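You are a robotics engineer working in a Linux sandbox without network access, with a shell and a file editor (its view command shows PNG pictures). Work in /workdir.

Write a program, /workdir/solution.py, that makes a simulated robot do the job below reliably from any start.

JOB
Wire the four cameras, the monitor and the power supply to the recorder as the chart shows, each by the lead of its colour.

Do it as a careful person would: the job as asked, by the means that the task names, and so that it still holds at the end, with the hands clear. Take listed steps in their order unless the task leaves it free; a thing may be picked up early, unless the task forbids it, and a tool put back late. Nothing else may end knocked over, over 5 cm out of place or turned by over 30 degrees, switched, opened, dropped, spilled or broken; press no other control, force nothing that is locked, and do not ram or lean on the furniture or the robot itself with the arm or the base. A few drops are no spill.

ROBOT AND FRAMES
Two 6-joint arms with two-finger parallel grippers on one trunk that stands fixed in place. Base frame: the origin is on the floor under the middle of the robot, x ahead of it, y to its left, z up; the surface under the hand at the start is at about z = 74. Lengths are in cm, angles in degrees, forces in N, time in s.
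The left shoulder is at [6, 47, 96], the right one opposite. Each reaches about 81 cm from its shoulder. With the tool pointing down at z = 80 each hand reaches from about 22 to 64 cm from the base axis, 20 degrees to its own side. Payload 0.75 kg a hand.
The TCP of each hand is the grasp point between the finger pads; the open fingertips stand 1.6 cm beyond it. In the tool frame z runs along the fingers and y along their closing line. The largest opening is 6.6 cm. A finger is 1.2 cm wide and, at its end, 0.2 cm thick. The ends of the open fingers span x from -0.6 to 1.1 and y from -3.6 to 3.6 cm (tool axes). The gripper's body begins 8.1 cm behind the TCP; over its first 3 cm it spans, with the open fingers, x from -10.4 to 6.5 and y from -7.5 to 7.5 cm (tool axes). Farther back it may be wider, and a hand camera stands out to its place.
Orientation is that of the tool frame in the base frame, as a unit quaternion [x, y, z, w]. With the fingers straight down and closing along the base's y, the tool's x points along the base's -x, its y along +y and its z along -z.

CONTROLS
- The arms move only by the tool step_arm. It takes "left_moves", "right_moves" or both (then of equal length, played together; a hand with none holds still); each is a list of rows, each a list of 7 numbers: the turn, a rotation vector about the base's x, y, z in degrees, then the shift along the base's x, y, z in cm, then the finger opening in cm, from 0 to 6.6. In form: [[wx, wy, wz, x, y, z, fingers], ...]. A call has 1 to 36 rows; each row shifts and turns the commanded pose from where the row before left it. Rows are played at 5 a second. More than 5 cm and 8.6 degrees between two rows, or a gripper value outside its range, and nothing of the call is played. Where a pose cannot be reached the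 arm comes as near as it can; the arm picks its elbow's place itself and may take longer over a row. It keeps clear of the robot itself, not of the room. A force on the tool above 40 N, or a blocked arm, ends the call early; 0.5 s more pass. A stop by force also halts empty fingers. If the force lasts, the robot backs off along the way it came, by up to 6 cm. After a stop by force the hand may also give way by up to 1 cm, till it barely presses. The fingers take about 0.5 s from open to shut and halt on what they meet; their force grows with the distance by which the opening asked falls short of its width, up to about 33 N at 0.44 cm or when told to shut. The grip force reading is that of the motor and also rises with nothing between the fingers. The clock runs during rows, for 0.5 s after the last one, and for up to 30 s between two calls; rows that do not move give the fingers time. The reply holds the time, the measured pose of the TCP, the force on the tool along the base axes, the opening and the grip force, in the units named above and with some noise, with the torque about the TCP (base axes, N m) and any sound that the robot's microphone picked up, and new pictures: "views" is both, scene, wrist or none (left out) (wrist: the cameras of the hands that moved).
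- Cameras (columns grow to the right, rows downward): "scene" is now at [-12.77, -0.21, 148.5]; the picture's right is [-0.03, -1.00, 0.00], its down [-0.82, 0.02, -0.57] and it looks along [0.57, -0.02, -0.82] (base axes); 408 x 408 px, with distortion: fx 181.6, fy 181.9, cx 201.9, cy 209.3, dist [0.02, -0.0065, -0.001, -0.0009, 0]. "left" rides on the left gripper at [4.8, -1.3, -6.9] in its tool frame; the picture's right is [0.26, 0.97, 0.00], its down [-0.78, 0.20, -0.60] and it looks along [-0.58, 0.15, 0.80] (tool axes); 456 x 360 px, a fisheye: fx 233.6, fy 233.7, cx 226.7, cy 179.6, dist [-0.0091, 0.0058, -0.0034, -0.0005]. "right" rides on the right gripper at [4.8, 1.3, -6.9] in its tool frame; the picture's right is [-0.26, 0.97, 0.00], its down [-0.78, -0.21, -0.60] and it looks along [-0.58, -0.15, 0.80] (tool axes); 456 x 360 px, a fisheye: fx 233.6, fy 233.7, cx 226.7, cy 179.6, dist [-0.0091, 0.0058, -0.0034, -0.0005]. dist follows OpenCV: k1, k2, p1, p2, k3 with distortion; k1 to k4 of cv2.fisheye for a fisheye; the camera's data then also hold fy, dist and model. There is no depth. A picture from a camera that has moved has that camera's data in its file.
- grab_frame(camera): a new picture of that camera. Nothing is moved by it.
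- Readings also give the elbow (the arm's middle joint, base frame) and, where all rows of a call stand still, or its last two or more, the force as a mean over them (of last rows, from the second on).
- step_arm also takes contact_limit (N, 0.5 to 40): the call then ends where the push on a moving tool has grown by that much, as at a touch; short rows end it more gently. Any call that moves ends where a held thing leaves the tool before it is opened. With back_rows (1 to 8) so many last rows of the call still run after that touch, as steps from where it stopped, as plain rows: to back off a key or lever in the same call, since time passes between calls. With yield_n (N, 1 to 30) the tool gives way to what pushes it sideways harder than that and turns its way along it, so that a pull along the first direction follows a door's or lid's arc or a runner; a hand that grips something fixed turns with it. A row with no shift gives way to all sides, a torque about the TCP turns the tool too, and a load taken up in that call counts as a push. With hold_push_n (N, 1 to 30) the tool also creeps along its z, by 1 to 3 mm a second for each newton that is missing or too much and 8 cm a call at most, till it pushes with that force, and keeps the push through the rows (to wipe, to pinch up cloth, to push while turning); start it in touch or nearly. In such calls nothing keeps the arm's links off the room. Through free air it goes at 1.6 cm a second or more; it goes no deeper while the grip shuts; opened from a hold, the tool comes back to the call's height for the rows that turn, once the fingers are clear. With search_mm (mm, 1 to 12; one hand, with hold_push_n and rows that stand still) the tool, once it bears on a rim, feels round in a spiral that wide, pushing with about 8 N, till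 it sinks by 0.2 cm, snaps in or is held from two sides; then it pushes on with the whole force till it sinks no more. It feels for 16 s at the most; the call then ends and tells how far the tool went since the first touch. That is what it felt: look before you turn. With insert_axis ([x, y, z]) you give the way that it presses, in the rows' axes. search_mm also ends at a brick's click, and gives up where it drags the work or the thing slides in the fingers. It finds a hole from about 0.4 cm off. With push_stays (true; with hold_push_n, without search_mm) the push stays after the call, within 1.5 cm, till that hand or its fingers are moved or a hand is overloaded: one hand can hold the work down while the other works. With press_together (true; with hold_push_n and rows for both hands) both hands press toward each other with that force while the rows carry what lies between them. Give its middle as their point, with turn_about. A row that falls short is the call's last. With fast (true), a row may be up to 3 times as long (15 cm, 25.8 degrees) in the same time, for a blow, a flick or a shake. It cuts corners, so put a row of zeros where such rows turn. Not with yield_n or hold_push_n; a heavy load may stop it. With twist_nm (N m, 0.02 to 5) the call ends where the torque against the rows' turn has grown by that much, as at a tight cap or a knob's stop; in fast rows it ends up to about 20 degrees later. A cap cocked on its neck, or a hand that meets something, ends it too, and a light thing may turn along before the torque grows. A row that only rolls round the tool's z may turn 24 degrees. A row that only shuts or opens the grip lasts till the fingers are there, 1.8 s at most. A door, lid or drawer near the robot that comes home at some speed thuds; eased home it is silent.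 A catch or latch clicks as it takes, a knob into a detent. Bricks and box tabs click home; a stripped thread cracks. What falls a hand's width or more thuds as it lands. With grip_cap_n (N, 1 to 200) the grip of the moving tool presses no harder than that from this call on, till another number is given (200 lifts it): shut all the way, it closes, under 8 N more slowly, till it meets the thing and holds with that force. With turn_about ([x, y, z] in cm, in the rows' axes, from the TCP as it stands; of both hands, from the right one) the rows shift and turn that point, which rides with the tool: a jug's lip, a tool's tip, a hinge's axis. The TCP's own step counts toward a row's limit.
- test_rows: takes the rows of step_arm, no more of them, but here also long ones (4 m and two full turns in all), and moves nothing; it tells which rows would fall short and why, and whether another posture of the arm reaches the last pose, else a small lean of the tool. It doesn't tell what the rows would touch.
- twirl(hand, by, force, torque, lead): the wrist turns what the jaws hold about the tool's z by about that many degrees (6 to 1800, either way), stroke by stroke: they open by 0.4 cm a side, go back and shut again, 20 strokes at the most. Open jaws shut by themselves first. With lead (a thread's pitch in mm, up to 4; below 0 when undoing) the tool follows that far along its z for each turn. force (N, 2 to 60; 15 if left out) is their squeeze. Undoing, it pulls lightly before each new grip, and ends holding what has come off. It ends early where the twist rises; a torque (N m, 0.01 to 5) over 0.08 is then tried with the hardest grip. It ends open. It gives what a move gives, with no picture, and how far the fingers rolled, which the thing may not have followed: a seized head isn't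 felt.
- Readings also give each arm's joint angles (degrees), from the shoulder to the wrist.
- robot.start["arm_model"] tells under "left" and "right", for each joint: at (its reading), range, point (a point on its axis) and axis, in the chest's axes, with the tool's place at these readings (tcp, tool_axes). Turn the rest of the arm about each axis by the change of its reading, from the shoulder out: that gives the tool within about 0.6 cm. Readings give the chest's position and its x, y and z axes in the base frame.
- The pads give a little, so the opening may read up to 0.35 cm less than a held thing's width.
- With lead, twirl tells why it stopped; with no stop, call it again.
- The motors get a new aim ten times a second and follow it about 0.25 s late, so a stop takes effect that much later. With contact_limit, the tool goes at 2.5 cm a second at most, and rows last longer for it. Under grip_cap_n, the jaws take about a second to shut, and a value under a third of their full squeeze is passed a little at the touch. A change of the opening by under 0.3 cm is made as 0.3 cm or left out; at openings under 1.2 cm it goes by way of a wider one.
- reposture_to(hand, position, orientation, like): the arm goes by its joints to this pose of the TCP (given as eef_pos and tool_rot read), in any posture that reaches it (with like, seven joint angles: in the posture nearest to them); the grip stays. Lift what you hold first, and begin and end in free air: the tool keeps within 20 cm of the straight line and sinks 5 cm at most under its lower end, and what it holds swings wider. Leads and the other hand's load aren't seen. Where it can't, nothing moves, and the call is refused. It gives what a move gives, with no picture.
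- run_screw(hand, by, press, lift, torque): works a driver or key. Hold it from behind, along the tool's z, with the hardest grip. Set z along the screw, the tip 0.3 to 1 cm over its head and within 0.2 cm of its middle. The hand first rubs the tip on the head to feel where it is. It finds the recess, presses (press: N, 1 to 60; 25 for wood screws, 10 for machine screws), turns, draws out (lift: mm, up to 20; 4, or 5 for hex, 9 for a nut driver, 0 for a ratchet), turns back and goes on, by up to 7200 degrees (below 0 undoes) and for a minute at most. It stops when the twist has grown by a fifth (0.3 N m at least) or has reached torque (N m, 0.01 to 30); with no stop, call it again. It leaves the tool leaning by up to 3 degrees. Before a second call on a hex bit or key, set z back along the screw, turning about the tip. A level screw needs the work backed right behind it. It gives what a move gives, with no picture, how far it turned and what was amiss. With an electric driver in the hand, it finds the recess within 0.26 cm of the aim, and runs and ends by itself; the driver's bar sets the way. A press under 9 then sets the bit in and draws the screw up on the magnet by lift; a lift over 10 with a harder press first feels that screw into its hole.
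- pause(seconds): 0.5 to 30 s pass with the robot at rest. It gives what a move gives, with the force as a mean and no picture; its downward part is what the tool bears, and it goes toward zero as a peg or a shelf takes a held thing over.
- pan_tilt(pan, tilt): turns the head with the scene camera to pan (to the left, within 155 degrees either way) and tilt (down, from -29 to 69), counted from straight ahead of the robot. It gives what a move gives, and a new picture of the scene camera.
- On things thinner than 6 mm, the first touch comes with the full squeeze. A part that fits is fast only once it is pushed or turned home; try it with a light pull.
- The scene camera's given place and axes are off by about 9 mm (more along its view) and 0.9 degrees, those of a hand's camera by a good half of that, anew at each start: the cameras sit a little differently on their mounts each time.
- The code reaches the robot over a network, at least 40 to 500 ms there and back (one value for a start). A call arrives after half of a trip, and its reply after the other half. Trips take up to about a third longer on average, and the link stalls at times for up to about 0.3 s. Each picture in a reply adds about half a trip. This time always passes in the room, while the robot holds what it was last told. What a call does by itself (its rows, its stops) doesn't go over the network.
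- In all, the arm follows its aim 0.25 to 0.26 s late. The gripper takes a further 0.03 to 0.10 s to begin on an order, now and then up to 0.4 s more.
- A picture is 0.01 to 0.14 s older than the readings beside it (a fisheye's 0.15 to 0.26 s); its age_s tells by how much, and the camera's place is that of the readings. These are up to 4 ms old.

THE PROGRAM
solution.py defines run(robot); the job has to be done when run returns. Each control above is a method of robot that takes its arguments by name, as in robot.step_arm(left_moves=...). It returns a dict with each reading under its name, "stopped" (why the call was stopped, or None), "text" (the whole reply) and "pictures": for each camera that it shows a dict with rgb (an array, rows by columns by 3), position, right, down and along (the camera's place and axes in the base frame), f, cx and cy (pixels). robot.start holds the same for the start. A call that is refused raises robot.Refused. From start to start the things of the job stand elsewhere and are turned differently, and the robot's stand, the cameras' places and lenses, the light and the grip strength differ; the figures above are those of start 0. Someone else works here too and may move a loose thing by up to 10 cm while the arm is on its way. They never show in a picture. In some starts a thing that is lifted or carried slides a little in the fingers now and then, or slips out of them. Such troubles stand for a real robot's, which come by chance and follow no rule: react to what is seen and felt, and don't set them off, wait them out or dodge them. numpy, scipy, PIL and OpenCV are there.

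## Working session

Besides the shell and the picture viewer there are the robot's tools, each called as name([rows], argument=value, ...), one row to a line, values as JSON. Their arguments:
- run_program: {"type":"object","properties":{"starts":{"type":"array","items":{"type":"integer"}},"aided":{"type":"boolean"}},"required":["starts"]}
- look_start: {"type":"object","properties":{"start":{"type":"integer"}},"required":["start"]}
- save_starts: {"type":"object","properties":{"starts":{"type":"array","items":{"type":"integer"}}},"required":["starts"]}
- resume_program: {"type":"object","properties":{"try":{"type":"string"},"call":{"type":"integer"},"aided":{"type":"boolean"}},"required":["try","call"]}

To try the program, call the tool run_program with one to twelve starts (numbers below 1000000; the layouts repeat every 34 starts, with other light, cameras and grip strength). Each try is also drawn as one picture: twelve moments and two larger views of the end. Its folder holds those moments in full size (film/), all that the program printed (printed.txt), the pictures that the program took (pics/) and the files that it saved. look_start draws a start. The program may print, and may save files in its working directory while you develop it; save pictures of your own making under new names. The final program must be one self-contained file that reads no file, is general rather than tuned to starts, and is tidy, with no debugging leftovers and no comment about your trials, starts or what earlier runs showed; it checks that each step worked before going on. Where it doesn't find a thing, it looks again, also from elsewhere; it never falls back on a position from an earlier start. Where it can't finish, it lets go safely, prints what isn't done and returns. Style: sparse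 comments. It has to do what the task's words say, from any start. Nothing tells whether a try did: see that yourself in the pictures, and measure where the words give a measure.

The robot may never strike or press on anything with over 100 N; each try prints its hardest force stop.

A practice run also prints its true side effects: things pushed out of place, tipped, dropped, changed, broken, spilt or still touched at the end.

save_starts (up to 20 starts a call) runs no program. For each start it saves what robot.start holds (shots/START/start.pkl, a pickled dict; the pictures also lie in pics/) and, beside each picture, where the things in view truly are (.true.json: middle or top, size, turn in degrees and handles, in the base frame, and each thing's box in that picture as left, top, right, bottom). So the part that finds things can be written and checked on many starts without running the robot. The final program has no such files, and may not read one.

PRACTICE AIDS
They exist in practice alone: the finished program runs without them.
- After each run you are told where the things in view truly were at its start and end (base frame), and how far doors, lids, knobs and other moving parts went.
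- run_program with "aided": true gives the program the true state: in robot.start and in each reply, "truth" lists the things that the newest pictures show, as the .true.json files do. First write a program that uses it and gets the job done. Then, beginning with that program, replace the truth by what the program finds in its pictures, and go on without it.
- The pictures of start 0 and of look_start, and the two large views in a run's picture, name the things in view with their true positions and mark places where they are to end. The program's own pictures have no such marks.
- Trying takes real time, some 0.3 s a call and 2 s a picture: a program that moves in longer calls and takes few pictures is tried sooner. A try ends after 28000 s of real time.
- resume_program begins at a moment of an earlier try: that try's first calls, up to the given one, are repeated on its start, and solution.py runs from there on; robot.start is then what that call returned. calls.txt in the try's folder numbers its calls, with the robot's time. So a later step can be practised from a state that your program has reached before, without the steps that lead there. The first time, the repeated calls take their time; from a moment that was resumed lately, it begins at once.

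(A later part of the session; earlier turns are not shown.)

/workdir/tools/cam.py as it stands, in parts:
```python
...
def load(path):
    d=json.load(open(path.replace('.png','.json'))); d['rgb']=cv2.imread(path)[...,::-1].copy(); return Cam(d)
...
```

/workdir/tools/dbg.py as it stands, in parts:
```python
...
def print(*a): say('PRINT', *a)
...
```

run_program(starts=[123,124,125,126,127,128,129,130,131,132,133,134])

```text
start 123: the program ran to its end; ended at 953 s after 547 calls; force stops 5, the hardest at 64 N; side effects: none; picture: runs/057_start123/film.png
truly, at the start (base frame, cm): green network lead middle [26.8, -3.5, 74.3]; green network plug middle [25.6, 18.7, 74.6], turned 4.0 degrees; green network plug middle [29.5, -25.5, 74.6], turned -170.0 degrees; white video lead middle [28.5, 13.6, 74.3]; white video plug middle [26.0, 35.4, 74.6], turned 4.0 degrees; white video plug middle [33.9, -7.7, 74.6], turned -158.0 degrees; red network lead middle [36.9, -6.9, 74.3]; red network plug middle [33.9, 15.2, 74.6], turned 8.0 degrees; red network plug middle [39.9, -29.0, 74.6], turned -172.0 degrees; blue network lead middle [37.4, 7.3, 74.5]; blue network plug middle [37.3, 29.5, 74.6], turned 1.0 degrees; blue network plug middle [36.6, -15.0, 74.6], turned 176.0 degrees; black power lead middle [48.7, -9.5, 74.3]; black power plug middle [48.0, 12.6, 74.6], turned 2.0 degrees; black power plug middle [49.4, -31.5, 74.6], turned -179.0 degrees; yellow network lead middle [44.6, -6.5, 74.3]
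truly, at the end (base frame, cm): green network lead middle [37.2, 15.5, 76.0]; green network plug middle [48.7, 20.1, 77.8], turned -92.0 degrees; green network plug middle [48.7, 8.9, 77.8], turned -92.0 degrees; white video lead middle [38.2, 24.6, 76.2]; white video plug middle [48.5, 36.0, 77.7], turned -89.0 degrees; white video plug middle [48.5, 12.9, 77.8], turned -91.0 degrees; red network lead middle [38.6, 14.9, 75.8]; red network plug middle [48.7, 27.4, 77.8], turned -89.0 degrees; red network plug middle [48.7, 5.3, 77.8], turned -90.0 degrees; blue network lead middle [39.6, -6.0, 76.4]; blue network plug middle [48.7, 1.8, 77.8], turned -92.0 degrees; blue network plug middle [48.7, -20.4, 77.8], turned -92.0 degrees; black power lead middle [38.4, -17.3, 77.2]; black power plug middle [48.5, -5.9, 77.8], turned -91.0 degrees; black power plug middle [48.5, -29.0, 77.7], turned -89.0 degrees; yellow network lead middle [39.0, -3.1, 76.4]
the grip on the black lead is 0.00 cm wide
the right hand was held up
the right hand was held up
the blue plug is not where it seemed to be
the blue plug is not where it seemed to be
the grip on the red plug is 1.64 cm wide
all twelve plugs are home

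start 124: the program ran to its end; ended at 945 s after 483 calls; force stops 6, the hardest at 40 N; side effects: none; picture: runs/057_start124/film.png
truly, at the start (base frame, cm): green network lead middle [27.1, -5.5, 74.3]; green network plug middle [27.5, 16.7, 74.6], turned -1.0 degrees; green network plug middle [26.7, -27.8, 74.6], turned 179.0 degrees; white video lead middle [31.4, 5.9, 74.3]; white video plug middle [32.8, 27.9, 74.6], turned -4.0 degrees; white video plug middle [29.8, -16.1, 74.6], turned 176.0 degrees; red network lead middle [43.1, 2.5, 74.4]; red network plug middle [41.8, 24.7, 74.6], turned -1.0 degrees; red network plug middle [46.7, -19.4, 74.7], turned -167.0 degrees; blue network lead middle [44.4, -15.8, 74.3]; blue network plug middle [46.6, 6.3, 74.6], turned -6.0 degrees; black power lead middle [36.8, -15.5, 74.3]; black power plug middle [39.2, 6.4, 74.6], turned -6.0 degrees; black power plug middle [34.5, -37.5, 74.6], turned 174.0 degrees; yellow network lead middle [40.6, -5.1, 74.3]; yellow network plug middle [39.5, 17.1, 74.6], turned 3.0 degrees
truly, at the end (base frame, cm): green network lead middle [37.2, 5.1, 76.0]; green network plug middle [48.7, 10.1, 77.8], turned -92.0 degrees; green network plug middle [48.7, -1.2, 77.8], turned -88.0 degrees; white video lead middle [38.2, 14.5, 76.3]; white video plug middle [48.5, 25.9, 77.7], turned -89.0 degrees; white video plug middle [48.5, 2.9, 77.8], turned -91.0 degrees; red network lead middle [41.8, 1.3, 76.9]; red network plug middle [48.7, 17.5, 77.8], turned -90.0 degrees; red network plug middle [48.6, -4.7, 77.8], turned -89.0 degrees; blue network lead middle [38.2, -19.5, 76.0]; blue network plug middle [48.7, -8.3, 77.8], turned -91.0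 degrees; blue network plug middle [48.7, -30.5, 77.8], turned -90.0 degrees; black power lead middle [38.1, -27.8, 76.3]; black power plug middle [48.6, -15.9, 77.8], turned -89.0 degrees; black power plug middle [48.5, -39.0, 77.8], turned -91.0 degrees; yellow network lead middle [37.3, -16.3, 76.0]
the yellow lead is caught
the yellow lead is caught
the grip on the yellow plug is 0.00 cm wide
the yellow lead is caught
all twelve plugs are home

start 125: the program ran to its end; ended at 836 s after 457 calls; force stops 2, the hardest at 40 N; side effects: none; picture: runs/057_start125/film.png
truly, at the start (base frame, cm): green network lead middle [22.0, -0.3, 74.3]; green network plug middle [20.1, 21.9, 74.6], turned 5.0 degrees; green network plug middle [24.0, -22.4, 74.6], turned -175.0 degrees; white video lead middle [25.1, 9.5, 74.3]; white video plug middle [25.1, 31.5, 74.6], turned 0.0 degrees; white video plug middle [25.1, -12.6, 74.6], turned 180.0 degrees; red network lead middle [27.9, 1.7, 74.3]; red network plug middle [26.8, 24.0, 74.6], turned 3.0 degrees; red network plug middle [28.8, -20.5, 74.6], turned -177.0 degrees; blue network lead middle [38.7, -0.9, 74.3]; blue network plug middle [35.3, 21.1, 74.6], turned 9.0 degrees; blue network plug middle [42.2, -22.8, 74.6], turned -171.0 degrees; black power lead middle [37.4, -9.4, 74.3]; black power plug middle [33.9, 12.4, 74.6], turned 9.0 degrees; black power plug middle [41.0, -31.2, 74.6], turned -171.0 degrees; yellow network lead middle [43.2, 10.5, 74.3]
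truly, at the end (base frame, cm): green network lead middle [32.2, 15.2, 76.0]; green network plug middle [43.8, 20.0, 77.8], turned -90.0 degrees; green network plug middle [43.7, 8.9, 77.8], turned -90.0 degrees; white video lead middle [33.2, 24.9, 75.9]; white video plug middle [43.6, 36.0, 77.8], turned -90.0 degrees; white video plug middle [43.4, 13.0, 77.7], turned -94.0 degrees; red network lead middle [33.3, 15.8, 75.8]; red network plug middle [43.7, 27.4, 77.8], turned -89.0 degrees; red network plug middle [43.7, 5.3, 77.8], turned -90.0 degrees; blue network lead middle [33.2, -9.7, 75.7]; blue network plug middle [43.7, 1.7, 77.8], turned -91.0 degrees; blue network plug middle [43.7, -20.5, 77.8], turned -90.0 degrees; black power lead middle [33.1, -17.9, 76.1]; black power plug middle [43.5, -6.0, 77.8], turned -88.0 degrees; yellow network lead middle [34.3, -2.6, 76.7]; yellow network plug middle [43.7, -1.8, 77.8], turned -92.0 degrees
the white plug sits badly in the fingers
all twelve plugs are home

start 126: the program ran to its end; ended at 805 s after 402 calls; force stops 2, the hardest at 40 N; side effects: none; picture: runs/057_start126/film.png
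truly, at the start (base frame, cm): green network lead middle [27.4, -13.3, 74.3]; green network plug middle [25.2, 8.8, 74.6], turned 6.0 degrees; green network plug middle [29.9, -35.4, 74.6], turned -175.0 degrees; white video lead middle [29.5, 2.3, 74.4]; white video plug middle [28.6, 24.3, 74.6], turned 1.0 degrees; white video plug middle [32.6, -19.5, 74.7], turned -165.0 degrees; red network lead middle [31.9, -4.1, 74.3]; red network plug middle [32.9, 18.2, 74.6], turned -3.0 degrees; red network plug middle [30.8, -26.3, 74.6], turned 177.0 degrees; blue network lead middle [36.9, -1.8, 74.3]; blue network plug middle [36.1, 20.4, 74.6], turned 2.0 degrees; blue network plug middle [37.7, -24.1, 74.6], turned -178.0 degrees; black power lead middle [47.8, -18.5, 74.3]; black power plug middle [48.9, 3.5, 74.6], turned -3.0 degrees; black power plug middle [46.8, -40.6, 74.6], turned 177.0 degrees; yellow network lead middle [43.7, -10.2, 74.3]
truly, at the end (base frame, cm): green network lead middle [37.7, 3.8, 76.0]; green network plug middle [48.7, 10.1, 77.8], turned -92.0 degrees; green network plug middle [48.7, -1.2, 77.8], turned -88.0 degrees; white video lead middle [38.2, 14.7, 76.5]; white video plug middle [48.5, 26.0, 77.7], turned -90.0 degrees; white video plug middle [48.5, 2.9, 77.8], turned -91.0 degrees; red network lead middle [38.0, 5.9, 76.0]; red network plug middle [48.7, 17.4, 77.8], turned -89.0 degrees; red network plug middle [48.7, -4.8, 77.8], turned -89.0 degrees; blue network lead middle [38.1, -19.7, 75.8]; blue network plug middle [48.7, -8.3, 77.8], turned -89.0 degrees; blue network plug middle [48.7, -30.5, 77.8], turned -90.0 degrees; black power lead middle [38.1, -27.9, 76.1]; black power plug middle [48.5, -16.0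, 77.8], turned -88.0 degrees; black power plug middle [48.5, -39.0, 77.8], turned -91.0 degrees; yellow network lead middle [37.1, -16.3, 76.0]
all twelve plugs are home

start 127: the program ran to its end; ended at 720 s after 398 calls; force stops 0; side effects: none; picture: runs/057_start127/film.png
truly, at the start (base frame, cm): green network lead middle [25.9, -8.2, 74.3]; green network plug middle [25.2, 14.0, 74.6], turned 2.0 degrees; green network plug middle [26.4, -30.4, 74.6], turned -179.0 degrees; white video lead middle [30.0, 5.3, 74.3]; white video plug middle [31.6, 27.3, 74.6], turned -2.0 degrees; white video plug middle [28.6, -16.7, 74.6], turned 180.0 degrees; red network lead middle [32.0, -1.7, 74.3]; red network plug middle [32.8, 20.5, 74.6], turned 1.0 degrees; red network plug middle [29.6, -23.7, 74.6], turned 175.0 degrees; blue network lead middle [35.5, -12.1, 74.3]; blue network plug middle [35.3, 10.2, 74.6], turned 1.0 degrees; blue network plug middle [35.7, -34.3, 74.6], turned -180.0 degrees; black power lead middle [42.4, -15.8, 74.3]; black power plug middle [40.0, 6.1, 74.6], turned 6.0 degrees; black power plug middle [44.8, -37.8, 74.6], turned -174.0 degrees; yellow network lead middle [42.6, 1.7, 74.3]
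truly, at the end (base frame, cm): green network lead middle [37.8, 3.8, 76.0]; green network plug middle [48.7, 10.0, 77.8], turned -91.0 degrees; green network plug middle [48.7, -1.2, 77.8], turned -88.0 degrees; white video lead middle [38.2, 14.7, 76.6]; white video plug middle [48.5, 26.0, 77.8], turned -90.0 degrees; white video plug middle [48.5, 3.0, 77.8], turned -93.0 degrees; red network lead middle [38.0, 6.0, 76.0]; red network plug middle [48.7, 17.5, 77.8], turned -90.0 degrees; blue network lead middle [38.2, -19.6, 75.9]; blue network plug middle [48.7, -30.6, 77.8], turned -89.0 degrees; black power lead middle [38.2, -28.4, 76.1]; black power plug middle [48.5, -39.0, 77.8], turned -91.0 degrees; yellow network lead middle [37.0, -17.2, 76.0]; speed dome box middle [38.3, 57.3, 72.0], turned -93.0 degrees
the red plug sits badly in the fingers
all twelve plugs are home

start 128: the program ran to its end; ended at 716 s after 407 calls; force stops 1, the hardest at 40 N; side effects: none; picture: runs/057_start128/film.png
truly, at the start (base frame, cm): green network lead middle [21.7, -2.7, 74.3]; green network plug middle [21.2, 19.5, 74.6], turned 5.0 degrees; green network plug middle [23.3, -24.9, 74.6], turned -169.0 degrees; white video lead middle [25.1, 4.5, 74.3]; white video plug middle [25.1, 26.5, 74.6], turned 0.0 degrees; white video plug middle [25.6, -17.6, 74.6], turned -177.0 degrees; red network lead middle [29.0, -1.5, 74.3]; red network plug middle [29.0, 20.7, 74.6], turned 0.0 degrees; red network plug middle [29.0, -23.8, 74.6], turned -180.0 degrees; blue network lead middle [35.0, 5.2, 74.3]; blue network plug middle [35.4, 27.4, 74.6], turned 3.0 degrees; blue network plug middle [35.4, -16.9, 74.6], turned -174.0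 degrees; black power lead middle [30.5, -11.1, 74.5]; black power plug middle [25.5, 10.0, 75.0], turned 24.0 degrees; black power plug middle [30.9, -33.1, 74.6], turned 175.0 degrees; yellow network lead middle [39.8, -3.0, 74.3]
truly, at the end (base frame, cm): green network lead middle [32.2, 10.3, 75.9]; green network plug middle [43.7, 15.0, 77.8], turned -91.0 degrees; green network plug middle [43.7, 3.9, 77.8], turned -90.0 degrees; white video lead middle [33.3, 19.6, 76.4]; white video plug middle [43.6, 31.0, 77.8], turned -90.0 degrees; white video plug middle [43.5, 7.9, 77.8], turned -90.0 degrees; red network lead middle [33.2, 11.3, 75.9]; red network plug middle [43.7, 22.5, 77.8], turned -90.0 degrees; red network plug middle [43.7, 0.4, 77.8], turned -92.0 degrees; blue network lead middle [33.1, -14.9, 75.8]; blue network plug middle [43.7, -3.4, 77.8], turned -88.0 degrees; blue network plug middle [43.7, -25.5, 77.8], turned -90.0 degrees; black power lead middle [33.1, -23.0, 76.1]; black power plug middle [43.5, -11.0, 77.8], turned -87.0 degrees; black power plug middle [43.5, -34.0, 77.8], turned -90.0 degrees; yellow network lead middle [36.3, -18.5, 77.2]
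the black plug slipped out
all twelve plugs are home

start 129: the program ran to its end; ended at 700 s after 378 calls; force stops 2, the hardest at 40 N; side effects: none; picture: runs/057_start129/film.png
truly, at the start (base frame, cm): green network lead middle [28.9, -6.6, 74.4]; green network plug middle [26.6, 15.4, 74.6], turned 5.0 degrees; green network plug middle [29.6, -28.7, 74.6], turned 177.0 degrees; white video lead middle [29.0, 5.6, 74.4]; white video plug middle [28.6, 27.6, 74.6], turned 1.0 degrees; white video plug middle [30.8, -16.3, 75.1], turned -169.0 degrees; red network lead middle [32.6, -8.6, 74.3]; red network plug middle [32.7, 13.7, 74.6], turned 0.0 degrees; red network plug middle [32.4, -30.8, 74.6], turned 180.0 degrees; blue network lead middle [37.7, -6.9, 74.3]; blue network plug middle [37.3, 15.4, 74.6], turned 1.0 degrees; blue network plug middle [38.0, -29.1, 74.6], turned -179.0 degrees; black power lead middle [41.3, -17.0, 74.3]; black power plug middle [41.9, 5.1, 74.6], turned -1.0 degrees; black power plug middle [40.9, -39.0, 74.6], turned 179.0 degrees; yellow network lead middle [45.1, 5.5, 74.3]
truly, at the end (base frame, cm): green network lead middle [37.2, 5.0, 75.8]; green network plug middle [48.7, 10.0, 77.8], turned -92.0 degrees; green network plug middle [48.7, -1.2, 77.8], turned -88.0 degrees; white video lead middle [38.2, 14.6, 76.6]; white video plug middle [48.6, 26.0, 77.8], turned -90.0 degrees; white video plug middle [48.5, 2.9, 77.8], turned -92.0 degrees; red network lead middle [38.2, 6.1, 76.4]; red network plug middle [48.8, 17.5, 77.8], turned -90.0 degrees; red network plug middle [48.7, -4.8, 77.8], turned -89.0 degrees; blue network lead middle [38.2, -19.8, 75.8]; blue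 network plug middle [48.7, -8.3, 77.8], turned -89.0 degrees; blue network plug middle [48.7, -30.6, 77.8], turned -88.0 degrees; black power lead middle [38.3, -26.3, 76.1]; black power plug middle [48.5, -15.9, 77.8], turned -90.0 degrees; black power plug middle [48.5, -39.0, 77.8], turned -91.0 degrees; yellow network lead middle [37.8, -21.1, 76.2]
all twelve plugs are home

start 130: the program ran to its end; ended at 765 s after 412 calls; force stops 1, the hardest at 40 N; side effects: none; picture: runs/057_start130/film.png
truly, at the start (base frame, cm): green network lead middle [26.6, -1.3, 74.3]; green network plug middle [27.3, 20.9, 74.6], turned -2.0 degrees; green network plug middle [26.0, -23.6, 74.6], turned 178.0 degrees; white video lead middle [32.4, 3.5, 74.3]; white video plug middle [34.4, 25.4, 74.6], turned -5.0 degrees; white video plug middle [30.4, -18.5, 74.6], turned 175.0 degrees; red network lead middle [38.2, -16.5, 74.3]; red network plug middle [33.3, 4.9, 75.1], turned 23.0 degrees; red network plug middle [39.5, -38.5, 74.6], turned -176.0 degrees; blue network lead middle [36.2, -4.3, 74.4]; blue network plug middle [36.8, 17.9, 74.6], turned 2.0 degrees; blue network plug middle [33.0, -26.2, 74.6], turned 168.0 degrees; black power lead middle [47.0, -12.8, 74.3]; black power plug middle [45.6, 9.2, 74.6], turned 4.0 degrees; black power plug middle [48.5, -34.8, 74.6], turned -176.0 degrees; yellow network lead middle [41.4, 0.8, 74.3]
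truly, at the end (base frame, cm): green network lead middle [37.2, 5.3, 75.9]; green network plug middle [48.7, 10.1, 77.8], turned -92.0 degrees; green network plug middle [48.7, -1.2, 77.8], turned -89.0 degrees; white video lead middle [38.2, 14.6, 76.3]; white video plug middle [48.5, 25.9, 77.7], turned -89.0 degrees; white video plug middle [48.5, 2.9, 77.8], turned -91.0 degrees; red network lead middle [38.4, 5.7, 75.8]; red network plug middle [48.7, 17.4, 77.8], turned -89.0 degrees; red network plug middle [48.7, -4.8, 77.8], turned -89.0 degrees; blue network lead middle [38.0, -19.9, 76.2]; blue network plug middle [48.7, -8.4, 77.8], turned -89.0 degrees; blue network plug middle [48.7, -30.5, 77.8], turned -91.0 degrees; black power lead middle [39.9, -30.3, 77.9]; black power plug middle [48.5, -16.0, 77.8], turned -87.0 degrees; black power plug middle [48.5, -39.1, 77.7], turned -89.0 degrees; yellow network lead middle [39.3, -12.6, 76.3]
there is no room for the hand
the red lead is caught
all twelve plugs are home

start 131: the program ran to its end; ended at 1629 s after 836 calls; force stops 5, the hardest at 40 N; side effects: none; picture: runs/057_start131/film.png
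truly, at the start (base frame, cm): green network lead middle [25.9, 15.6, 74.3]; green network plug middle [26.4, 37.8, 74.6], turned -1.0 degrees; green network plug middle [25.5, -6.7, 74.6], turned 179.0 degrees; white video lead middle [31.3, 16.0, 74.3]; white video plug middle [32.2, 38.0, 74.6], turned -2.0 degrees; white video plug middle [30.4, -6.1, 74.6], turned 178.0 degrees; red network lead middle [47.0, -3.9, 74.3]; red network plug middle [46.1, 18.2, 74.6], turned 9.0 degrees; red network plug middle [46.7, -26.1, 74.6], turned -178.0 degrees; blue network lead middle [35.0, 0.8, 74.3]; blue network plug middle [37.0, 23.0, 74.6], turned -5.0 degrees; blue network plug middle [33.0, -21.4, 74.6], turned 175.0 degrees; black power lead middle [38.8, -7.5, 74.3]; black power plug middle [41.0, 14.5, 74.6], turned -6.0 degrees; black power plug middle [36.7, -29.5, 74.6], turned 174.0 degrees; yellow network lead middle [45.8, 8.9, 74.4]
truly, at the end (base frame, cm): green network lead middle [37.2, 15.3, 75.9]; green network plug middle [48.7, 20.0, 77.8], turned -91.0 degrees; green network plug middle [48.7, 8.8, 77.8], turned -89.0 degrees; white video lead middle [38.2, 24.7, 76.5]; white video plug middle [48.5, 36.0, 77.7], turned -90.0 degrees; white video plug middle [48.5, 12.9, 77.7], turned -91.0 degrees; red network lead middle [40.6, 13.2, 75.9]; red network plug middle [48.7, 27.4, 77.8], turned -88.0 degrees; red network plug middle [48.7, 5.2, 77.7], turned -88.0 degrees; blue network lead middle [38.2, -9.2, 76.5]; blue network plug middle [48.6, 1.7, 77.8], turned -91.0 degrees; black power lead middle [38.6, -17.8, 76.6]; black power plug middle [48.5, -29.0, 77.7], turned -90.0 degrees; yellow network lead middle [40.0, -5.0, 76.8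]; yellow network plug middle [48.7, -2.0, 77.8], turned -89.0 degrees; speed dome box middle [38.3, 67.3, 72.0], turned -93.0 degrees
the black plug sits badly in the fingers
the blue plug sits badly in the fingers
the white plug sits badly in the fingers
the white plug sits badly in the fingers
the yellow plug sits badly in the fingers
the grip on the yellow lead is 0.00 cm wide
the yellow plug sits badly in the fingers
the yellow plug sits badly in the fingers
the grip on the yellow plug is 0.00 cm wide
the yellow plug is not where it seemed to be
the yellow plug sits badly in the fingers
the right hand was held up
the yellow plug sits badly in the fingers
all twelve plugs are home

start 132: the program ran to its end; ended at 722 s after 425 calls; force stops 2, the hardest at 40 N; side effects: none; picture: runs/057_start132/film.png
truly, at the start (base frame, cm): green network lead middle [20.5, 11.8, 74.3]; green network plug middle [21.0, 34.1, 74.6], turned -1.0 degrees; green network plug middle [20.0, -10.4, 74.6], turned 179.0 degrees; white video lead middle [25.1, 9.5, 74.3]; white video plug middle [25.1, 31.6, 74.6], turned 0.0 degrees; white video plug middle [25.1, -12.6, 74.6], turned 180.0 degrees; red network lead middle [28.2, 1.3, 74.3]; red network plug middle [28.8, 23.6, 74.6], turned -2.0 degrees; red network plug middle [27.5, -20.9, 74.6], turned 178.0 degrees; blue network lead middle [35.3, 3.1, 74.5]; blue network plug middle [38.1, 25.1, 74.6], turned -2.0 degrees; blue network plug middle [31.5, -18.8, 74.6], turned 173.0 degrees; black power lead middle [37.2, -6.2, 74.3]; black power plug middle [36.8, 15.9, 74.6], turned 1.0 degrees; black power plug middle [36.7, -28.3, 74.6], turned 177.0 degrees; yellow network lead middle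 [40.5, 5.0, 74.3]
truly, at the end (base frame, cm): green network lead middle [32.2, 15.3, 75.9]; green network plug middle [43.7, 20.1, 77.8], turned -92.0 degrees; green network plug middle [43.7, 8.9, 77.8], turned -90.0 degrees; white video lead middle [33.2, 24.6, 76.3]; white video plug middle [43.5, 36.0, 77.8], turned -89.0 degrees; white video plug middle [43.5, 12.9, 77.8], turned -91.0 degrees; red network lead middle [33.3, 15.9, 75.8]; red network plug middle [43.7, 27.5, 77.8], turned -90.0 degrees; red network plug middle [43.7, 5.3, 77.8], turned -91.0 degrees; blue network lead middle [33.2, -9.8, 75.7]; blue network plug middle [43.7, 1.7, 77.8], turned -90.0 degrees; blue network plug middle [43.7, -20.5, 77.8], turned -90.0 degrees; black power lead middle [33.1, -17.6, 76.1]; black power plug middle [43.5, -5.9, 77.7], turned -90.0 degrees; black power plug middle [43.6, -29.0, 77.8], turned -90.0 degrees; yellow network lead middle [34.3, -2.6, 76.6]
the grip on the blue plug is 0.00 cm wide
all twelve plugs are home

start 133: the program ran to its end; ended at 993 s after 516 calls; force stops 4, the hardest at 40 N; side effects: none; picture: runs/057_start133/film.png
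truly, at the start (base frame, cm): green network lead middle [26.2, 6.8, 74.3]; green network plug middle [26.8, 29.0, 74.6], turned -2.0 degrees; green network plug middle [25.8, -15.5, 74.6], turned 179.0 degrees; white video lead middle [27.2, 20.2, 74.8]; white video plug middle [32.3, 41.5, 74.6], turned -14.0 degrees; white video plug middle [20.2, 0.2, 72.3], turned 153.0 degrees; red network lead middle [33.6, 10.2, 74.3]; red network plug middle [39.2, 31.6, 74.6], turned -23.0 degrees; red network plug middle [30.2, -11.8, 74.6], turned 170.0 degrees; blue network lead middle [48.6, 5.3, 74.4]; blue network plug middle [45.8, 27.3, 74.7], turned 12.0 degrees; blue network plug middle [48.7, -16.9, 74.6], turned 175.0 degrees; black power lead middle [47.1, 15.1, 74.3]; black power plug middle [45.8, 37.1, 74.6], turned 6.0 degrees; black power plug middle [46.3, -7.0, 74.6], turned 174.0 degrees; yellow network lead middle [36.4, 25.3, 74.5]
truly, at the end (base frame, cm): green network lead middle [37.2, 25.2, 75.9]; green network plug middle [48.7, 30.0, 77.8], turned -91.0 degrees; green network plug middle [48.7, 18.9, 77.8], turned -91.0 degrees; white video lead middle [38.5, 34.1, 75.6]; white video plug middle [48.5, 45.9, 77.7], turned -87.0 degrees; white video plug middle [48.5, 22.9, 77.7], turned -90.0 degrees; red network lead middle [45.8, 23.0, 76.7]; red network plug middle [48.7, 37.5, 77.8], turned -91.0 degrees; red network plug middle [48.7, 15.2, 77.8], turned -89.0 degrees; blue network lead middle [38.2, 0.3, 75.9]; blue network plug middle [48.7, 11.7, 77.8], turned -92.0 degrees; blue network plug middle [48.7, -10.5, 77.8], turned -90.0 degrees; black power lead middle [38.2, -7.7, 75.7]; black power plug middle [48.6, 4.1, 77.7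], turned -90.0 degrees; black power plug middle [48.5, -19.0, 77.7], turned -91.0 degrees; yellow network lead middle [37.0, 2.7, 76.1]
there is no room for the hand
the yellow lead is caught
the yellow lead is caught
all twelve plugs are home

start 134: the program ran to its end; ended at 1033 s after 513 calls; force stops 6, the hardest at 40 N; side effects: none; picture: runs/057_start134/film.png
truly, at the start (base frame, cm): green network lead middle [26.7, -10.4, 74.3]; green network plug middle [25.2, 11.9, 74.6], turned 7.0 degrees; green network plug middle [27.4, -32.6, 74.6], turned -178.0 degrees; white video lead middle [27.9, 4.6, 74.3]; white video plug middle [26.6, 26.7, 74.6], turned 4.0 degrees; white video plug middle [28.7, -17.4, 74.6], turned -177.0 degrees; red network lead middle [30.8, -3.2, 74.3]; red network plug middle [31.6, 19.0, 74.6], turned -8.0 degrees; red network plug middle [32.2, -25.3, 74.6], turned -175.0 degrees; blue network lead middle [38.0, 1.4, 74.3]; blue network plug middle [39.3, 23.7, 74.6], turned -3.0 degrees; blue network plug middle [36.6, -20.8, 74.6], turned 177.0 degrees; black power lead middle [47.6, -16.7, 74.3]; black power plug middle [49.0, 5.3, 74.6], turned -13.0 degrees; black power plug middle [48.3, -38.7, 74.6], turned 179.0 degrees; yellow network lead middle [41.5, -15.0, 74.3]
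truly, at the end (base frame, cm): green network lead middle [37.2, 5.1, 75.9]; green network plug middle [48.7, 10.0, 77.8], turned -91.0 degrees; green network plug middle [48.7, -1.2, 77.8], turned -89.0 degrees; white video lead middle [38.3, 14.7, 76.3]; white video plug middle [48.6, 26.0, 77.8], turned -90.0 degrees; white video plug middle [48.5, 2.9, 77.8], turned -91.0 degrees; red network lead middle [38.6, 5.1, 75.9]; red network plug middle [48.8, 17.5, 77.8], turned -90.0 degrees; red network plug middle [48.7, -4.8, 77.8], turned -88.0 degrees; blue network lead middle [43.2, -14.7, 78.7]; blue network plug middle [48.7, -8.4, 77.7], turned -89.0 degrees; blue network plug middle [48.7, -30.4, 77.8], turned -92.0 degrees; black power lead middle [43.5, -25.4, 77.9]; black power plug middle [48.5, -15.9, 77.7], turned -91.0 degrees; black power plug middle [48.5, -39.0, 77.8], turned -91.0 degrees; yellow network lead middle [38.7, -13.4, 76.9]
the blue lead is caught
the blue plug is not where it seemed to be
the grip on the blue plug is 1.10 cm wide
all twelve plugs are home
```

```bash
cd /workdir && md5sum solution.py backup/final_057.py && wc solution.py && ls -d runs/057_* && ls runs/057_start123 runs/057_start123/film | head -40
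```

```text
54bdd18b91a4304c0b9c59c6e90a8358  solution.py
54bdd18b91a4304c0b9c59c6e90a8358  backup/final_057.py
 1649 11286 83031 solution.py
runs/057_start123
runs/057_start124
runs/057_start125
runs/057_start126
runs/057_start127
runs/057_start128
runs/057_start129
runs/057_start130
runs/057_start131
runs/057_start132
runs/057_start133
runs/057_start134
runs/057_start123:
calls.txt
film
film.png
pics
printed.txt
solution.py

runs/057_start123/film:
00_0s.png
01_33s.png
02_70s.png
03_107s.png
04_155s.png
05_221s.png
06_312s.png
07_441s.png
08_608s.png
09_714s.png
10_836s.png
11_953s.png
```

```bash
cd /workdir && for d in runs/057_start*; do echo $d $(md5sum < $d/solution.py) $(ls $d/film | tail -1) $(ls $d/pics | wc -l); tail -n 3 $d/printed.txt; done; python3 -c "
from PIL import Image
print(Image.open('runs/057_start123/film.png').size, Image.open('runs/057_start123/film/11_953s.png').size)"; ls runs/057_start123/pics | tail -30
```

```text
runs/057_start123 54bdd18b91a4304c0b9c59c6e90a8358 - 11_953s.png 300
the blue plug is not where it seemed to be
the grip on the red plug is 1.64 cm wide
all twelve plugs are home
runs/057_start124 54bdd18b91a4304c0b9c59c6e90a8358 - 11_945s.png 254
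the grip on the yellow plug is 0.00 cm wide
the yellow lead is caught
all twelve plugs are home
runs/057_start125 54bdd18b91a4304c0b9c59c6e90a8358 - 11_836s.png 230
the white plug sits badly in the fingers
all twelve plugs are home
runs/057_start126 54bdd18b91a4304c0b9c59c6e90a8358 - 11_805s.png 218
all twelve plugs are home
runs/057_start127 54bdd18b91a4304c0b9c59c6e90a8358 - 11_720s.png 214
the red plug sits badly in the fingers
all twelve plugs are home
runs/057_start128 54bdd18b91a4304c0b9c59c6e90a8358 - 11_716s.png 222
the black plug slipped out
all twelve plugs are home
runs/057_start129 54bdd18b91a4304c0b9c59c6e90a8358 - 11_700s.png 206
all twelve plugs are home
runs/057_start130 54bdd18b91a4304c0b9c59c6e90a8358 - 11_765s.png 222
there is no room for the hand
the red lead is caught
all twelve plugs are home
runs/057_start131 54bdd18b91a4304c0b9c59c6e90a8358 - 11_1629s.png 458
the right hand was held up
the yellow plug sits badly in the fingers
all twelve plugs are home
runs/057_start132 54bdd18b91a4304c0b9c59c6e90a8358 - 11_722s.png 222
the grip on the blue plug is 0.00 cm wide
all twelve plugs are home
runs/057_start133 54bdd18b91a4304c0b9c59c6e90a8358 - 11_993s.png 268
the yellow lead is caught
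the yellow lead is caught
all twelve plugs are home
runs/057_start134 54bdd18b91a4304c0b9c59c6e90a8358 - 11_1033s.png 256
the blue plug is not where it seemed to be
the grip on the blue plug is 1.10 cm wide
all twelve plugs are home
(1280, 1000) (640, 400)
545_left.json
545_left.png
560_left.json
560_left.png
563_right.json
563_right.png
565_right.json
565_right.png
568_left.json
568_left.png
570_left.json
570_left.png
575_left.json
575_left.png
577_left.json
577_left.png
586_left.json
586_left.png
588_left.json
588_left.png
591_left.json
591_left.png
593_left.json
593_left.png
595_left.json
595_left.png
598_right.json
598_right.png
600_right.json
600_right.png
```

View /workdir/runs/057_start123/film.png

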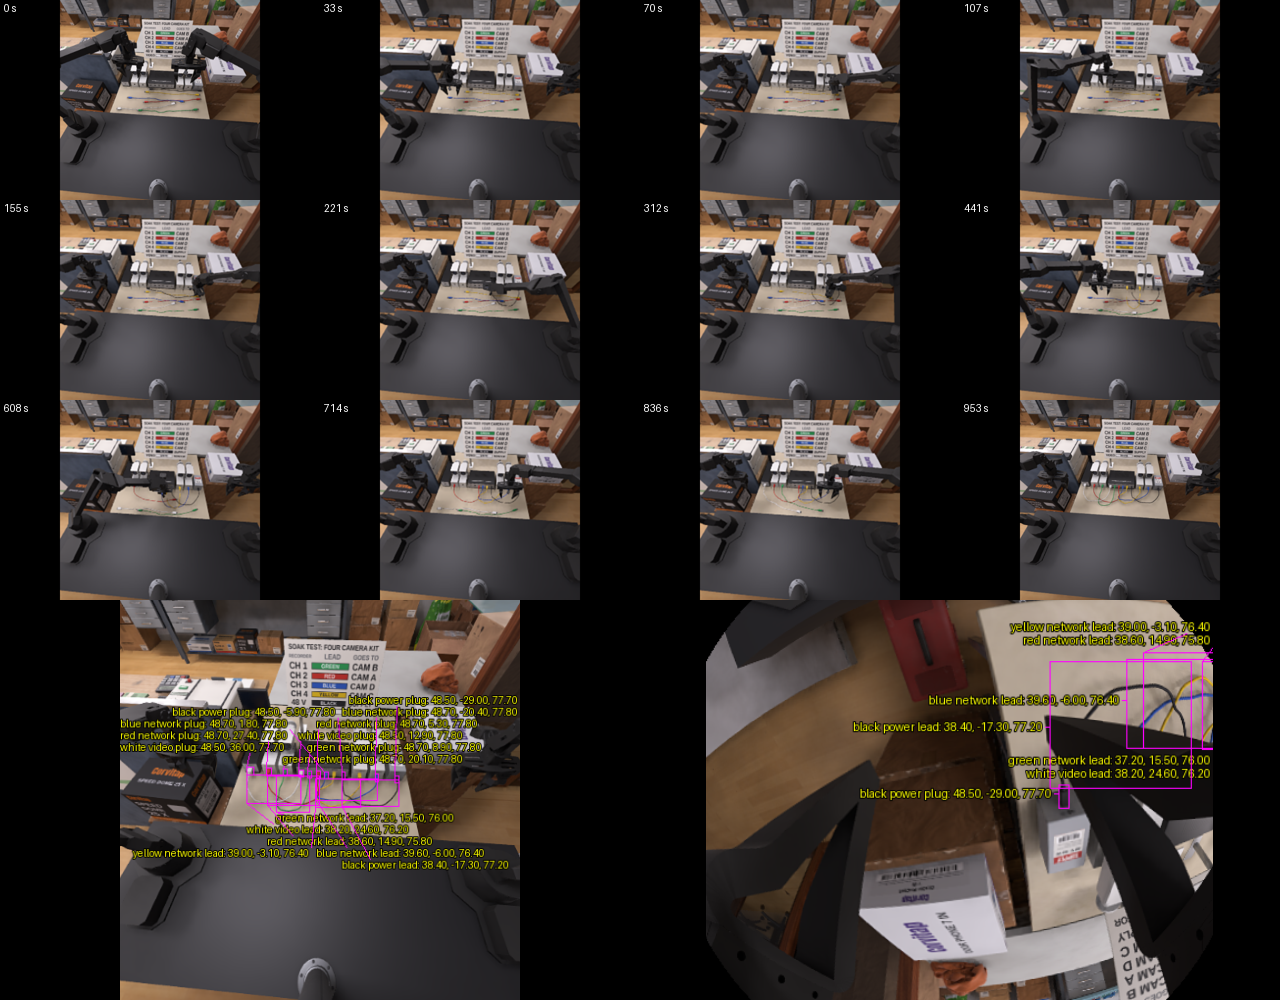

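```bash
cd /workdir && cat runs/057_start123/pics/600_right.json; echo; tail -n 25 runs/057_start123/calls.txt | cut -c1-160; grep -n "^def \|^class \|    def " solution.py | tail -60; sed -n 1,70p solution.py
```

```text
{"position": [36.58, -27.23, 86.11], "right": [0.1848, 0.9789, 0.0872], "down": [0.4918, -0.1689, 0.8541], "along": [0.8509, -0.115, -0.5126], "f": 233.6, "cx": 226.7, "cy": 179.6, "fy": 233.7, "dist": [-0.0091, 0.0058, -0.0034, -0.0005], "model": "fisheye", "age_s": 0.191}
523 914.3 s step_arm
524 916.7 s step_arm
525 918.1 s step_arm
526 919.5 s step_arm
527 920.8 s step_arm
528 922.0 s step_arm
529 923.6 s step_arm
530 926.4 s step_arm
531 926.4 s grab_frame
532 928.7 s step_arm
533 928.8 s grab_frame
534 931.5 s step_arm
535 931.6 s grab_frame
536 934.1 s step_arm
537 934.2 s grab_frame
538 936.9 s step_arm
539 936.9 s grab_frame
540 941.9 s step_arm
541 945.3 s step_arm
542 945.4 s grab_frame
543 947.6 s step_arm
544 947.6 s grab_frame
545 948.9 s step_arm
546 950.3 s step_arm
547 952.9 s step_arm
1050:    def direct(self, colour, G, port, limit=9):
1062:    def cord_holds(self, colour, G, seen):
1081:    def swing(self, colour, C):
1090:    def destinations(self, colour, G, port, seen, near):
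1105:    def relocation(self, colour, G, port, roll, seen):
1109:        def place(limit, grasp, C):
1127:    def free_spots(self, colour, port, wish, yaws):
1151:class Held:
1154:    def __init__(self, arm, colour, G):
1165:    def pose(self):
1169:    def gone(self):
1173:    def tip(self):
1176:    def check(self):
1180:    def carry(self, *targets, **options):
1187:    def way_back(self, share):
1192:    def refit(self, trust=1.):
1200:    def fit_for(self, port, seated):
1206:    def joints(self, tip, force=0., sway=0., rock=(0, 0)):
1219:    def steer(self, route):
1226:    def enter(self, port):
1244:    def push_home(self):
1259:    def draw_out(self):
1264:    def inside(self, port):
1268:class Job:
1269:    def __init__(self, rig, wiring):
1276:    def use(self, arm):
1282:    def look_from(self, places, grip=6.6):
1292:    def survey(self, x, y):
1302:    def side(self, colour, port):
1306:    def fitness(self, colour, port, G):
1312:    def likeliest(self, colour, port):
1317:    def find(self, colour, port):
1339:    def inspect(self, colour, port):
1352:    def is_home(self, G, port):
1357:    def take(self, grasp, G, correct):
1374:    def spot_plug(self, colour, view, G):
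1382:    def spot_cord(self, colour, view, C):
1390:    def pick(self, colour, G, grasp):
1391:        def correct(view, G):
1404:    def let_go(self, arm, opening):
1409:    def overhang(self, colour):
1414:    def endangered(self, colour):
1417:    def cord_end(self, colour, port):
1426:    def shift(self, colour, G, port):
1450:    def lift(self, held):
1457:    def lay(self, held, port):
1474:    def offer(self, held, port):
1490:    def plug_in(self, held, port, stuck):
1514:    def expect_other_end(self, colour, G, port):
1521:    def advance(self, colour, port, misses):
1545:    def recover(self):
1555:    def attempt(self, step, *arguments):
1563:    def forget_misses(self):
1567:    def connect(self, colour, port):
1580:    def check(self, colour, port):
1584:    def prepare(self):
1594:    def secure(self, waiting):
1608:    def choose(self, waiting):
1621:    def work(self):
1637:def run(robot):
"""Wires the cameras, the monitor and the supply to the recorder.

Lengths are in cm and angles in degrees. Poses are 4x4 matrices in the bench frame: its origin lies on
the table under the middle of the recorder's face, x points into the devices, y to the left, z up.
"""
import contextlib
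import itertools

import cv2
import numpy as np
from numpy.linalg import inv, norm
from scipy.spatial.transform import Rotation

RNG = np.random.default_rng(0)
GREY = (1 / 3, 1 / 3, 1 / 3)


# ---------------------------------------------------------------- geometry

def turn(w):
    return cv2.Rodrigues(np.radians(np.array(w, float)))[0]


def pose(p=(0, 0, 0), R=np.eye(3)):
    T = np.eye(4)
    T[:3, :3], T[:3, 3] = R, p
    return T


def facing(p=(0, 0, 0), yaw=0., rise=0., roll=0.):
    """Pose whose x axis points along yaw and rises by rise."""
    return pose(p, turn((0, 0, yaw)) @ turn((0, -rise, 0)) @ turn((roll, 0, 0)))


def angles(T):
    yaw, dip, roll = Rotation.from_matrix(T[:3, :3]).as_euler('ZYX', degrees=True)
    return np.array([yaw, -dip, roll])


def nudged(T, x):
    return pose(T[:3, 3] + x[:3], turn(x[3:]) @ T[:3, :3])


def shifted(T, d):
    return pose(T[:3, 3] + d, T[:3, :3])


def gap(A, B):
    """The nudge that takes A to B."""
    w = Rotation.from_matrix(B[:3, :3] @ A[:3, :3].T).as_rotvec(degrees=True)
    return np.r_[B[:3, 3] - A[:3, 3], w]


def mapped(T, P):
    return np.asarray(P, float) @ T[:3, :3].T + T[:3, 3]


def ramp(v, low, high):
    return np.clip((v - low) / (high - low), 0, 1)


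def wrap(a, period=360):
    return (a + period / 2) % period - period / 2


def slopes(f, x, h=1e-3):
    f0 = f(x)
    return np.stack([(f(x + d) - f0) / h for d in np.eye(len(x)) * h], -1)
```

```bash
cd /workdir && sed -n 1335,1356p solution.py && sed -n 1578,1649p solution.py && cat > tools/endview.py <<'EOF'
import sys, glob, json, os
import numpy as np, cv2
def finals(d):
    fs = sorted(glob.glob(d + '/pics/*.png'), key=lambda f: int(os.path.basename(f).split('_')[0]))
    return [f for f in fs if 'scene' not in f][-12:]
def yellow(f):
    h = cv2.cvtColor(cv2.imread(f), cv2.COLOR_BGR2HSV)[60:260, 130:330]
    return int(((h[..., 0] > 18) & (h[..., 0] < 34) & (h[..., 1] > 150) & (h[..., 2] > 80)).sum())
rows = []
for s in sys.argv[2:]:
    fs = finals('runs/057_start' + s)
    print(s, [(os.path.basename(f), json.load(open(f[:-3] + 'json'))['position'][1], yellow(f)) for f in fs])
EOF
python3 tools/endview.py x 123 124 125 126
```

```text
        if others and (self.planner.hangs(colour) or self.endangered(colour)):
            return max(others, key=lambda seen: seen.score).T, next(p for p in self.wiring[colour] if p != port)
        return None, port

    def inspect(self, colour, port):
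        """The pose of the plug that is in the port, or None."""
        home, y = home_pose(port), PORTS[port][1]
        for shift, x, z in ((None, 0, 0), (0, -6, 8), (2.5, -4, 9), (-2.5, -8, 7)):
            if shift is not None:
                self.look_from([(abs(pitch - 22) / 20, arm, hand_pose((x, y + shift, z), 0, pitch))
                                for arm in self.rig.arms for pitch in (10, 22, 34)])
            elif self.view is None or norm(self.view.T[:3, 3] - home[:3, 3]) > 19:
                continue
            seen = best_sighting(self.view, colour, [home, shifted(home, (-.6, 0, 0))], (.22, .08, .08, 1.5, 2, 2))
            if seen.plausible and seen.match > .65 and (shift is not None or self.is_home(seen.T, port)):
                return seen.T

    def is_home(self, G, port):
        return G is not None and home_pose(port)[0, 3] - G[0, 3] < .3

    # ---- handling

                misses = (misses + 1) % 4

    def check(self, colour, port):
        if not self.is_home(self.inspect(colour, port), port):
            self.seated.remove(port)

    def prepare(self):
        for arm in self.rig.arms[::-1]:
            self.rig.park(arm)
        for arm in self.rig.arms:
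            self.use(arm)
            self.rig.calibrate(arm)
            self.survey(-12, 20 * arm.side)
        nearness = lambda colour: max((C[0, 3] for C in cord_points(self.plans[colour])), default=-30)
        self.order = sorted(self.wiring, key=nearness, reverse=True)

    def secure(self, waiting):
        """A loose lead that reaches over the table's edge could slide off: it gets its turn next, and is pulled in if mostly on top."""
        for y in (18 * self.active.side, -18 * self.active.side):
            self.survey(-17, y)
        self.forget_misses()
        for _, colour in itertools.product(range(2), waiting):
            if self.endangered(colour):
                self.order.sort(key=lambda c: c != colour)
                if not self.planner.hangs(colour):
                    x, y = self.overhang(colour)[0][:2, 3]
                    self.attempt(self.shift, colour, None, min(self.wiring[colour], key=lambda port: abs(PORTS[port][1] - y)))
                    self.expected.pop(colour, None)
                    self.survey(x, y)

    def choose(self, waiting):
        """The next of the waiting leads, each given with its next port, or the loose lead that it would drag off the table."""
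        colours = [colour for colour in self.order if colour in waiting]
        colour, loose, risks = colours[0], [c for c in colours if not self.planner.anchors(c)], {}
        while colour not in risks:
            G = self.likeliest(colour, waiting[colour])
            upsets = {other: self.planner.upset(colour, G, other) for other in loose if other != colour}
            risks[colour] = sum(upsets.values())
            colour = max(upsets, key=upsets.get) if risks[colour] else colour
        chosen = min(risks, key=risks.get)
        self.order.sort(key=lambda c: c != chosen)
        return chosen

    def work(self):
        colours = {port: colour for colour, ports in self.wiring.items() for port in ports}
        for _ in range(3):
            left = [port for port in colours if port not in self.seated]
            while left and self.rig.time < TIME_LIMIT:
                waiting = {colours[port]: port for port in left[::-1]}
                self.attempt(self.secure, waiting)
                colour = self.choose(waiting)
                self.connect(colour, waiting[colour])
                left = [port for port in left if port != waiting[colour] and port not in self.seated]
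            for port in sorted(self.seated, key=lambda port: -self.active.side * PORTS[port][1]):
                self.attempt(self.check, colours[port], port)
            if len(self.seated) == len(PORTS):
                break


def run(robot):
    job = None
    with reported():
        job = Job(Rig(robot), WIRING)
        job.prepare()
        job.work()
    if job and job.active:
        job.recover()
        for _ in range(2):
            if job.attempt(job.rig.park, job.active, 6.6):
                break
    missing = [port for port in PORTS if not job or port not in job.seated]
    print('not connected: ' + ', '.join(missing) if missing else 'all twelve plugs are home')
123 [('565_right.png', 2.29, 1217), ('568_left.png', 10.84, 46), ('570_left.png', 10.93, 0), ('575_left.png', 11.27, 0), ('577_left.png', 11.27, 0), ('586_left.png', 34.59, 0), ('588_left.png', 26.01, 0), ('591_left.png', 11.26, 0), ('593_left.png', 3.64, 14), ('595_left.png', -3.47, 1930), ('598_right.png', -19.71, 0), ('600_right.png', -27.23, 0)]
124 [('499_left.png', 1.4, 326), ('504_left.png', 1.48, 0), ('506_left.png', 1.2, 0), ('518_left.png', 24.2, 0), ('520_left.png', 16.07, 0), ('522_left.png', 8.32, 0), ('524_left.png', 1.08, 0), ('527_right.png', -4.05, 106), ('529_right.png', -11.27, 1772), ('531_right.png', -21.79, 1524), ('533_right.png', -29.7, 0), ('535_right.png', -37.94, 0)]
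125 [('472_left.png', -5.68, 0), ('474_left.png', -5.71, 0), ('479_left.png', 7.3, 312), ('481_left.png', 7.76, 0), ('492_left.png', 34.41, 0), ('494_left.png', 26.46, 0), ('496_left.png', 18.91, 0), ('498_left.png', 11.37, 0), ('500_left.png', 3.91, 0), ('502_left.png', -3.26, 1822), ('505_right.png', -19.59, 0), ('507_right.png', -27.24, 0)]
126 [('411_right.png', -9.69, 937), ('416_left.png', 0.54, 683), ('418_left.png', 0.52, 768), ('422_left.png', 1.06, 0), ('424_left.png', 1.14, 0), ('439_left.png', 24.13, 0), ('441_left.png', 8.45, 0), ('444_right.png', -3.89, 137), ('446_right.png', -10.64, 1669), ('448_right.png', -21.48, 1370), ('450_right.png', -29.45, 0), ('452_right.png', -37.81, 0)]
```

```bash
cd /workdir && cat > tools/endview.py <<'EOF'
import sys, glob, json, os
import numpy as np, cv2
def finals(d):
    fs = sorted(glob.glob(d + '/pics/*.png'), key=lambda f: int(os.path.basename(f).split('_')[0]))
    fs = [f for f in fs if 'scene' not in f]
    n = [int(os.path.basename(f).split('_')[0]) for f in fs]
    i = len(fs) - 1
    while n[i] - n[i - 1] < 7:
        i -= 1
    fs = fs[i:]
    return sorted(fs, key=lambda f: -json.load(open(f[:-3] + 'json'))['position'][1])
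rows = []
for s in sys.argv[2:]:
    fs = finals('runs/057_start' + s)
    print(s, [(os.path.basename(f), json.load(open(f[:-3] + 'json'))['position'][1]) for f in fs])
    ims = []
    for f in fs[:10]:
        im = cv2.imread(f)[50:260, 68:388].copy()
        cv2.putText(im, s + ' ' + os.path.basename(f)[:-4], (3, 12), 0, .4, (0, 255, 255), 1)
        ims.append(im)
    while len(ims) < 10:
        ims.append(np.zeros_like(ims[0]))
    rows += [np.hstack(ims[:5]), np.hstack(ims[5:])]
cv2.imwrite(sys.argv[1], np.vstack(rows))
EOF
python3 tools/endview.py v/e1.png 123 124 125; python3 tools/endview.py v/e2.png 126 127 128; python3 tools/endview.py v/e3.png 129 130 131; python3 tools/endview.py v/e4.png 132 133 134
```

```text
123 [('586_left.png', 34.59), ('588_left.png', 26.01), ('591_left.png', 11.26), ('593_left.png', 3.64), ('595_left.png', -3.47), ('598_right.png', -19.71), ('600_right.png', -27.23)]
124 [('518_left.png', 24.2), ('520_left.png', 16.07), ('522_left.png', 8.32), ('524_left.png', 1.08), ('527_right.png', -4.05), ('529_right.png', -11.27), ('531_right.png', -21.79), ('533_right.png', -29.7), ('535_right.png', -37.94)]
125 [('492_left.png', 34.41), ('494_left.png', 26.46), ('496_left.png', 18.91), ('498_left.png', 11.37), ('500_left.png', 3.91), ('502_left.png', -3.26), ('505_right.png', -19.59), ('507_right.png', -27.24)]
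126 [('439_left.png', 24.13), ('441_left.png', 8.45), ('444_right.png', -3.89), ('446_right.png', -10.64), ('448_right.png', -21.48), ('450_right.png', -29.45), ('452_right.png', -37.81)]
127 [('447_left.png', 24.85), ('445_left.png', 15.97), ('443_left.png', 9.29), ('440_right.png', 1.04), ('438_right.png', -6.08), ('436_right.png', -9.78), ('434_right.png', -13.72), ('432_right.png', -20.97), ('430_right.png', -28.49), ('428_right.png', -37.06)]
128 [('438_left.png', 30.12), ('441_left.png', 21.85), ('443_left.png', 14.2), ('445_left.png', 7.12), ('447_left.png', -0.66), ('450_right.png', -6.07), ('452_right.png', -16.72), ('454_right.png', -24.15), ('456_right.png', -32.37)]
129 [('413_left.png', 24.89), ('415_left.png', 9.14), ('418_right.png', -3.85), ('421_right.png', -10.74), ('423_right.png', -21.83), ('425_right.png', -29.33), ('427_right.png', -38.14)]
130 [('446_left.png', 24.18), ('448_left.png', 16.18), ('450_left.png', 8.38), ('452_left.png', 1.23), ('455_right.png', -4.2), ('457_right.png', -10.91), ('459_right.png', -22.09), ('461_right.png', -29.65), ('463_right.png', -38.11)]
131 [('899_left.png', 34.39), ('897_left.png', 26.46), ('895_left.png', 18.61), ('893_left.png', 11.9), ('891_left.png', 4.62), ('887_right.png', 2.46), ('885_right.png', -5.35), ('883_right.png', -12.4), ('881_right.png', -27.9)]
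132 [('457_left.png', 34.66), ('459_left.png', 27.05), ('461_left.png', 19.24), ('463_left.png', 12.0), ('465_left.png', 4.31), ('467_left.png', -2.8), ('471_right.png', -12.78), ('473_right.png', -19.37), ('475_right.png', -28.27)]
133 [('553_left.png', 44.42), ('555_left.png', 36.22), ('557_left.png', 28.02), ('559_left.png', 13.5), ('563_left.png', 8.42), ('561_left.png', 6.23), ('566_right.png', -10.33), ('568_right.png', -18.0)]
134 [('551_left.png', 25.0), ('553_left.png', 9.59), ('555_left.png', -1.91), ('559_right.png', -4.04), ('561_right.png', -10.71), ('563_right.png', -14.54), ('565_right.png', -21.7), ('567_right.png', -29.24), ('569_right.png', -37.77)]
```

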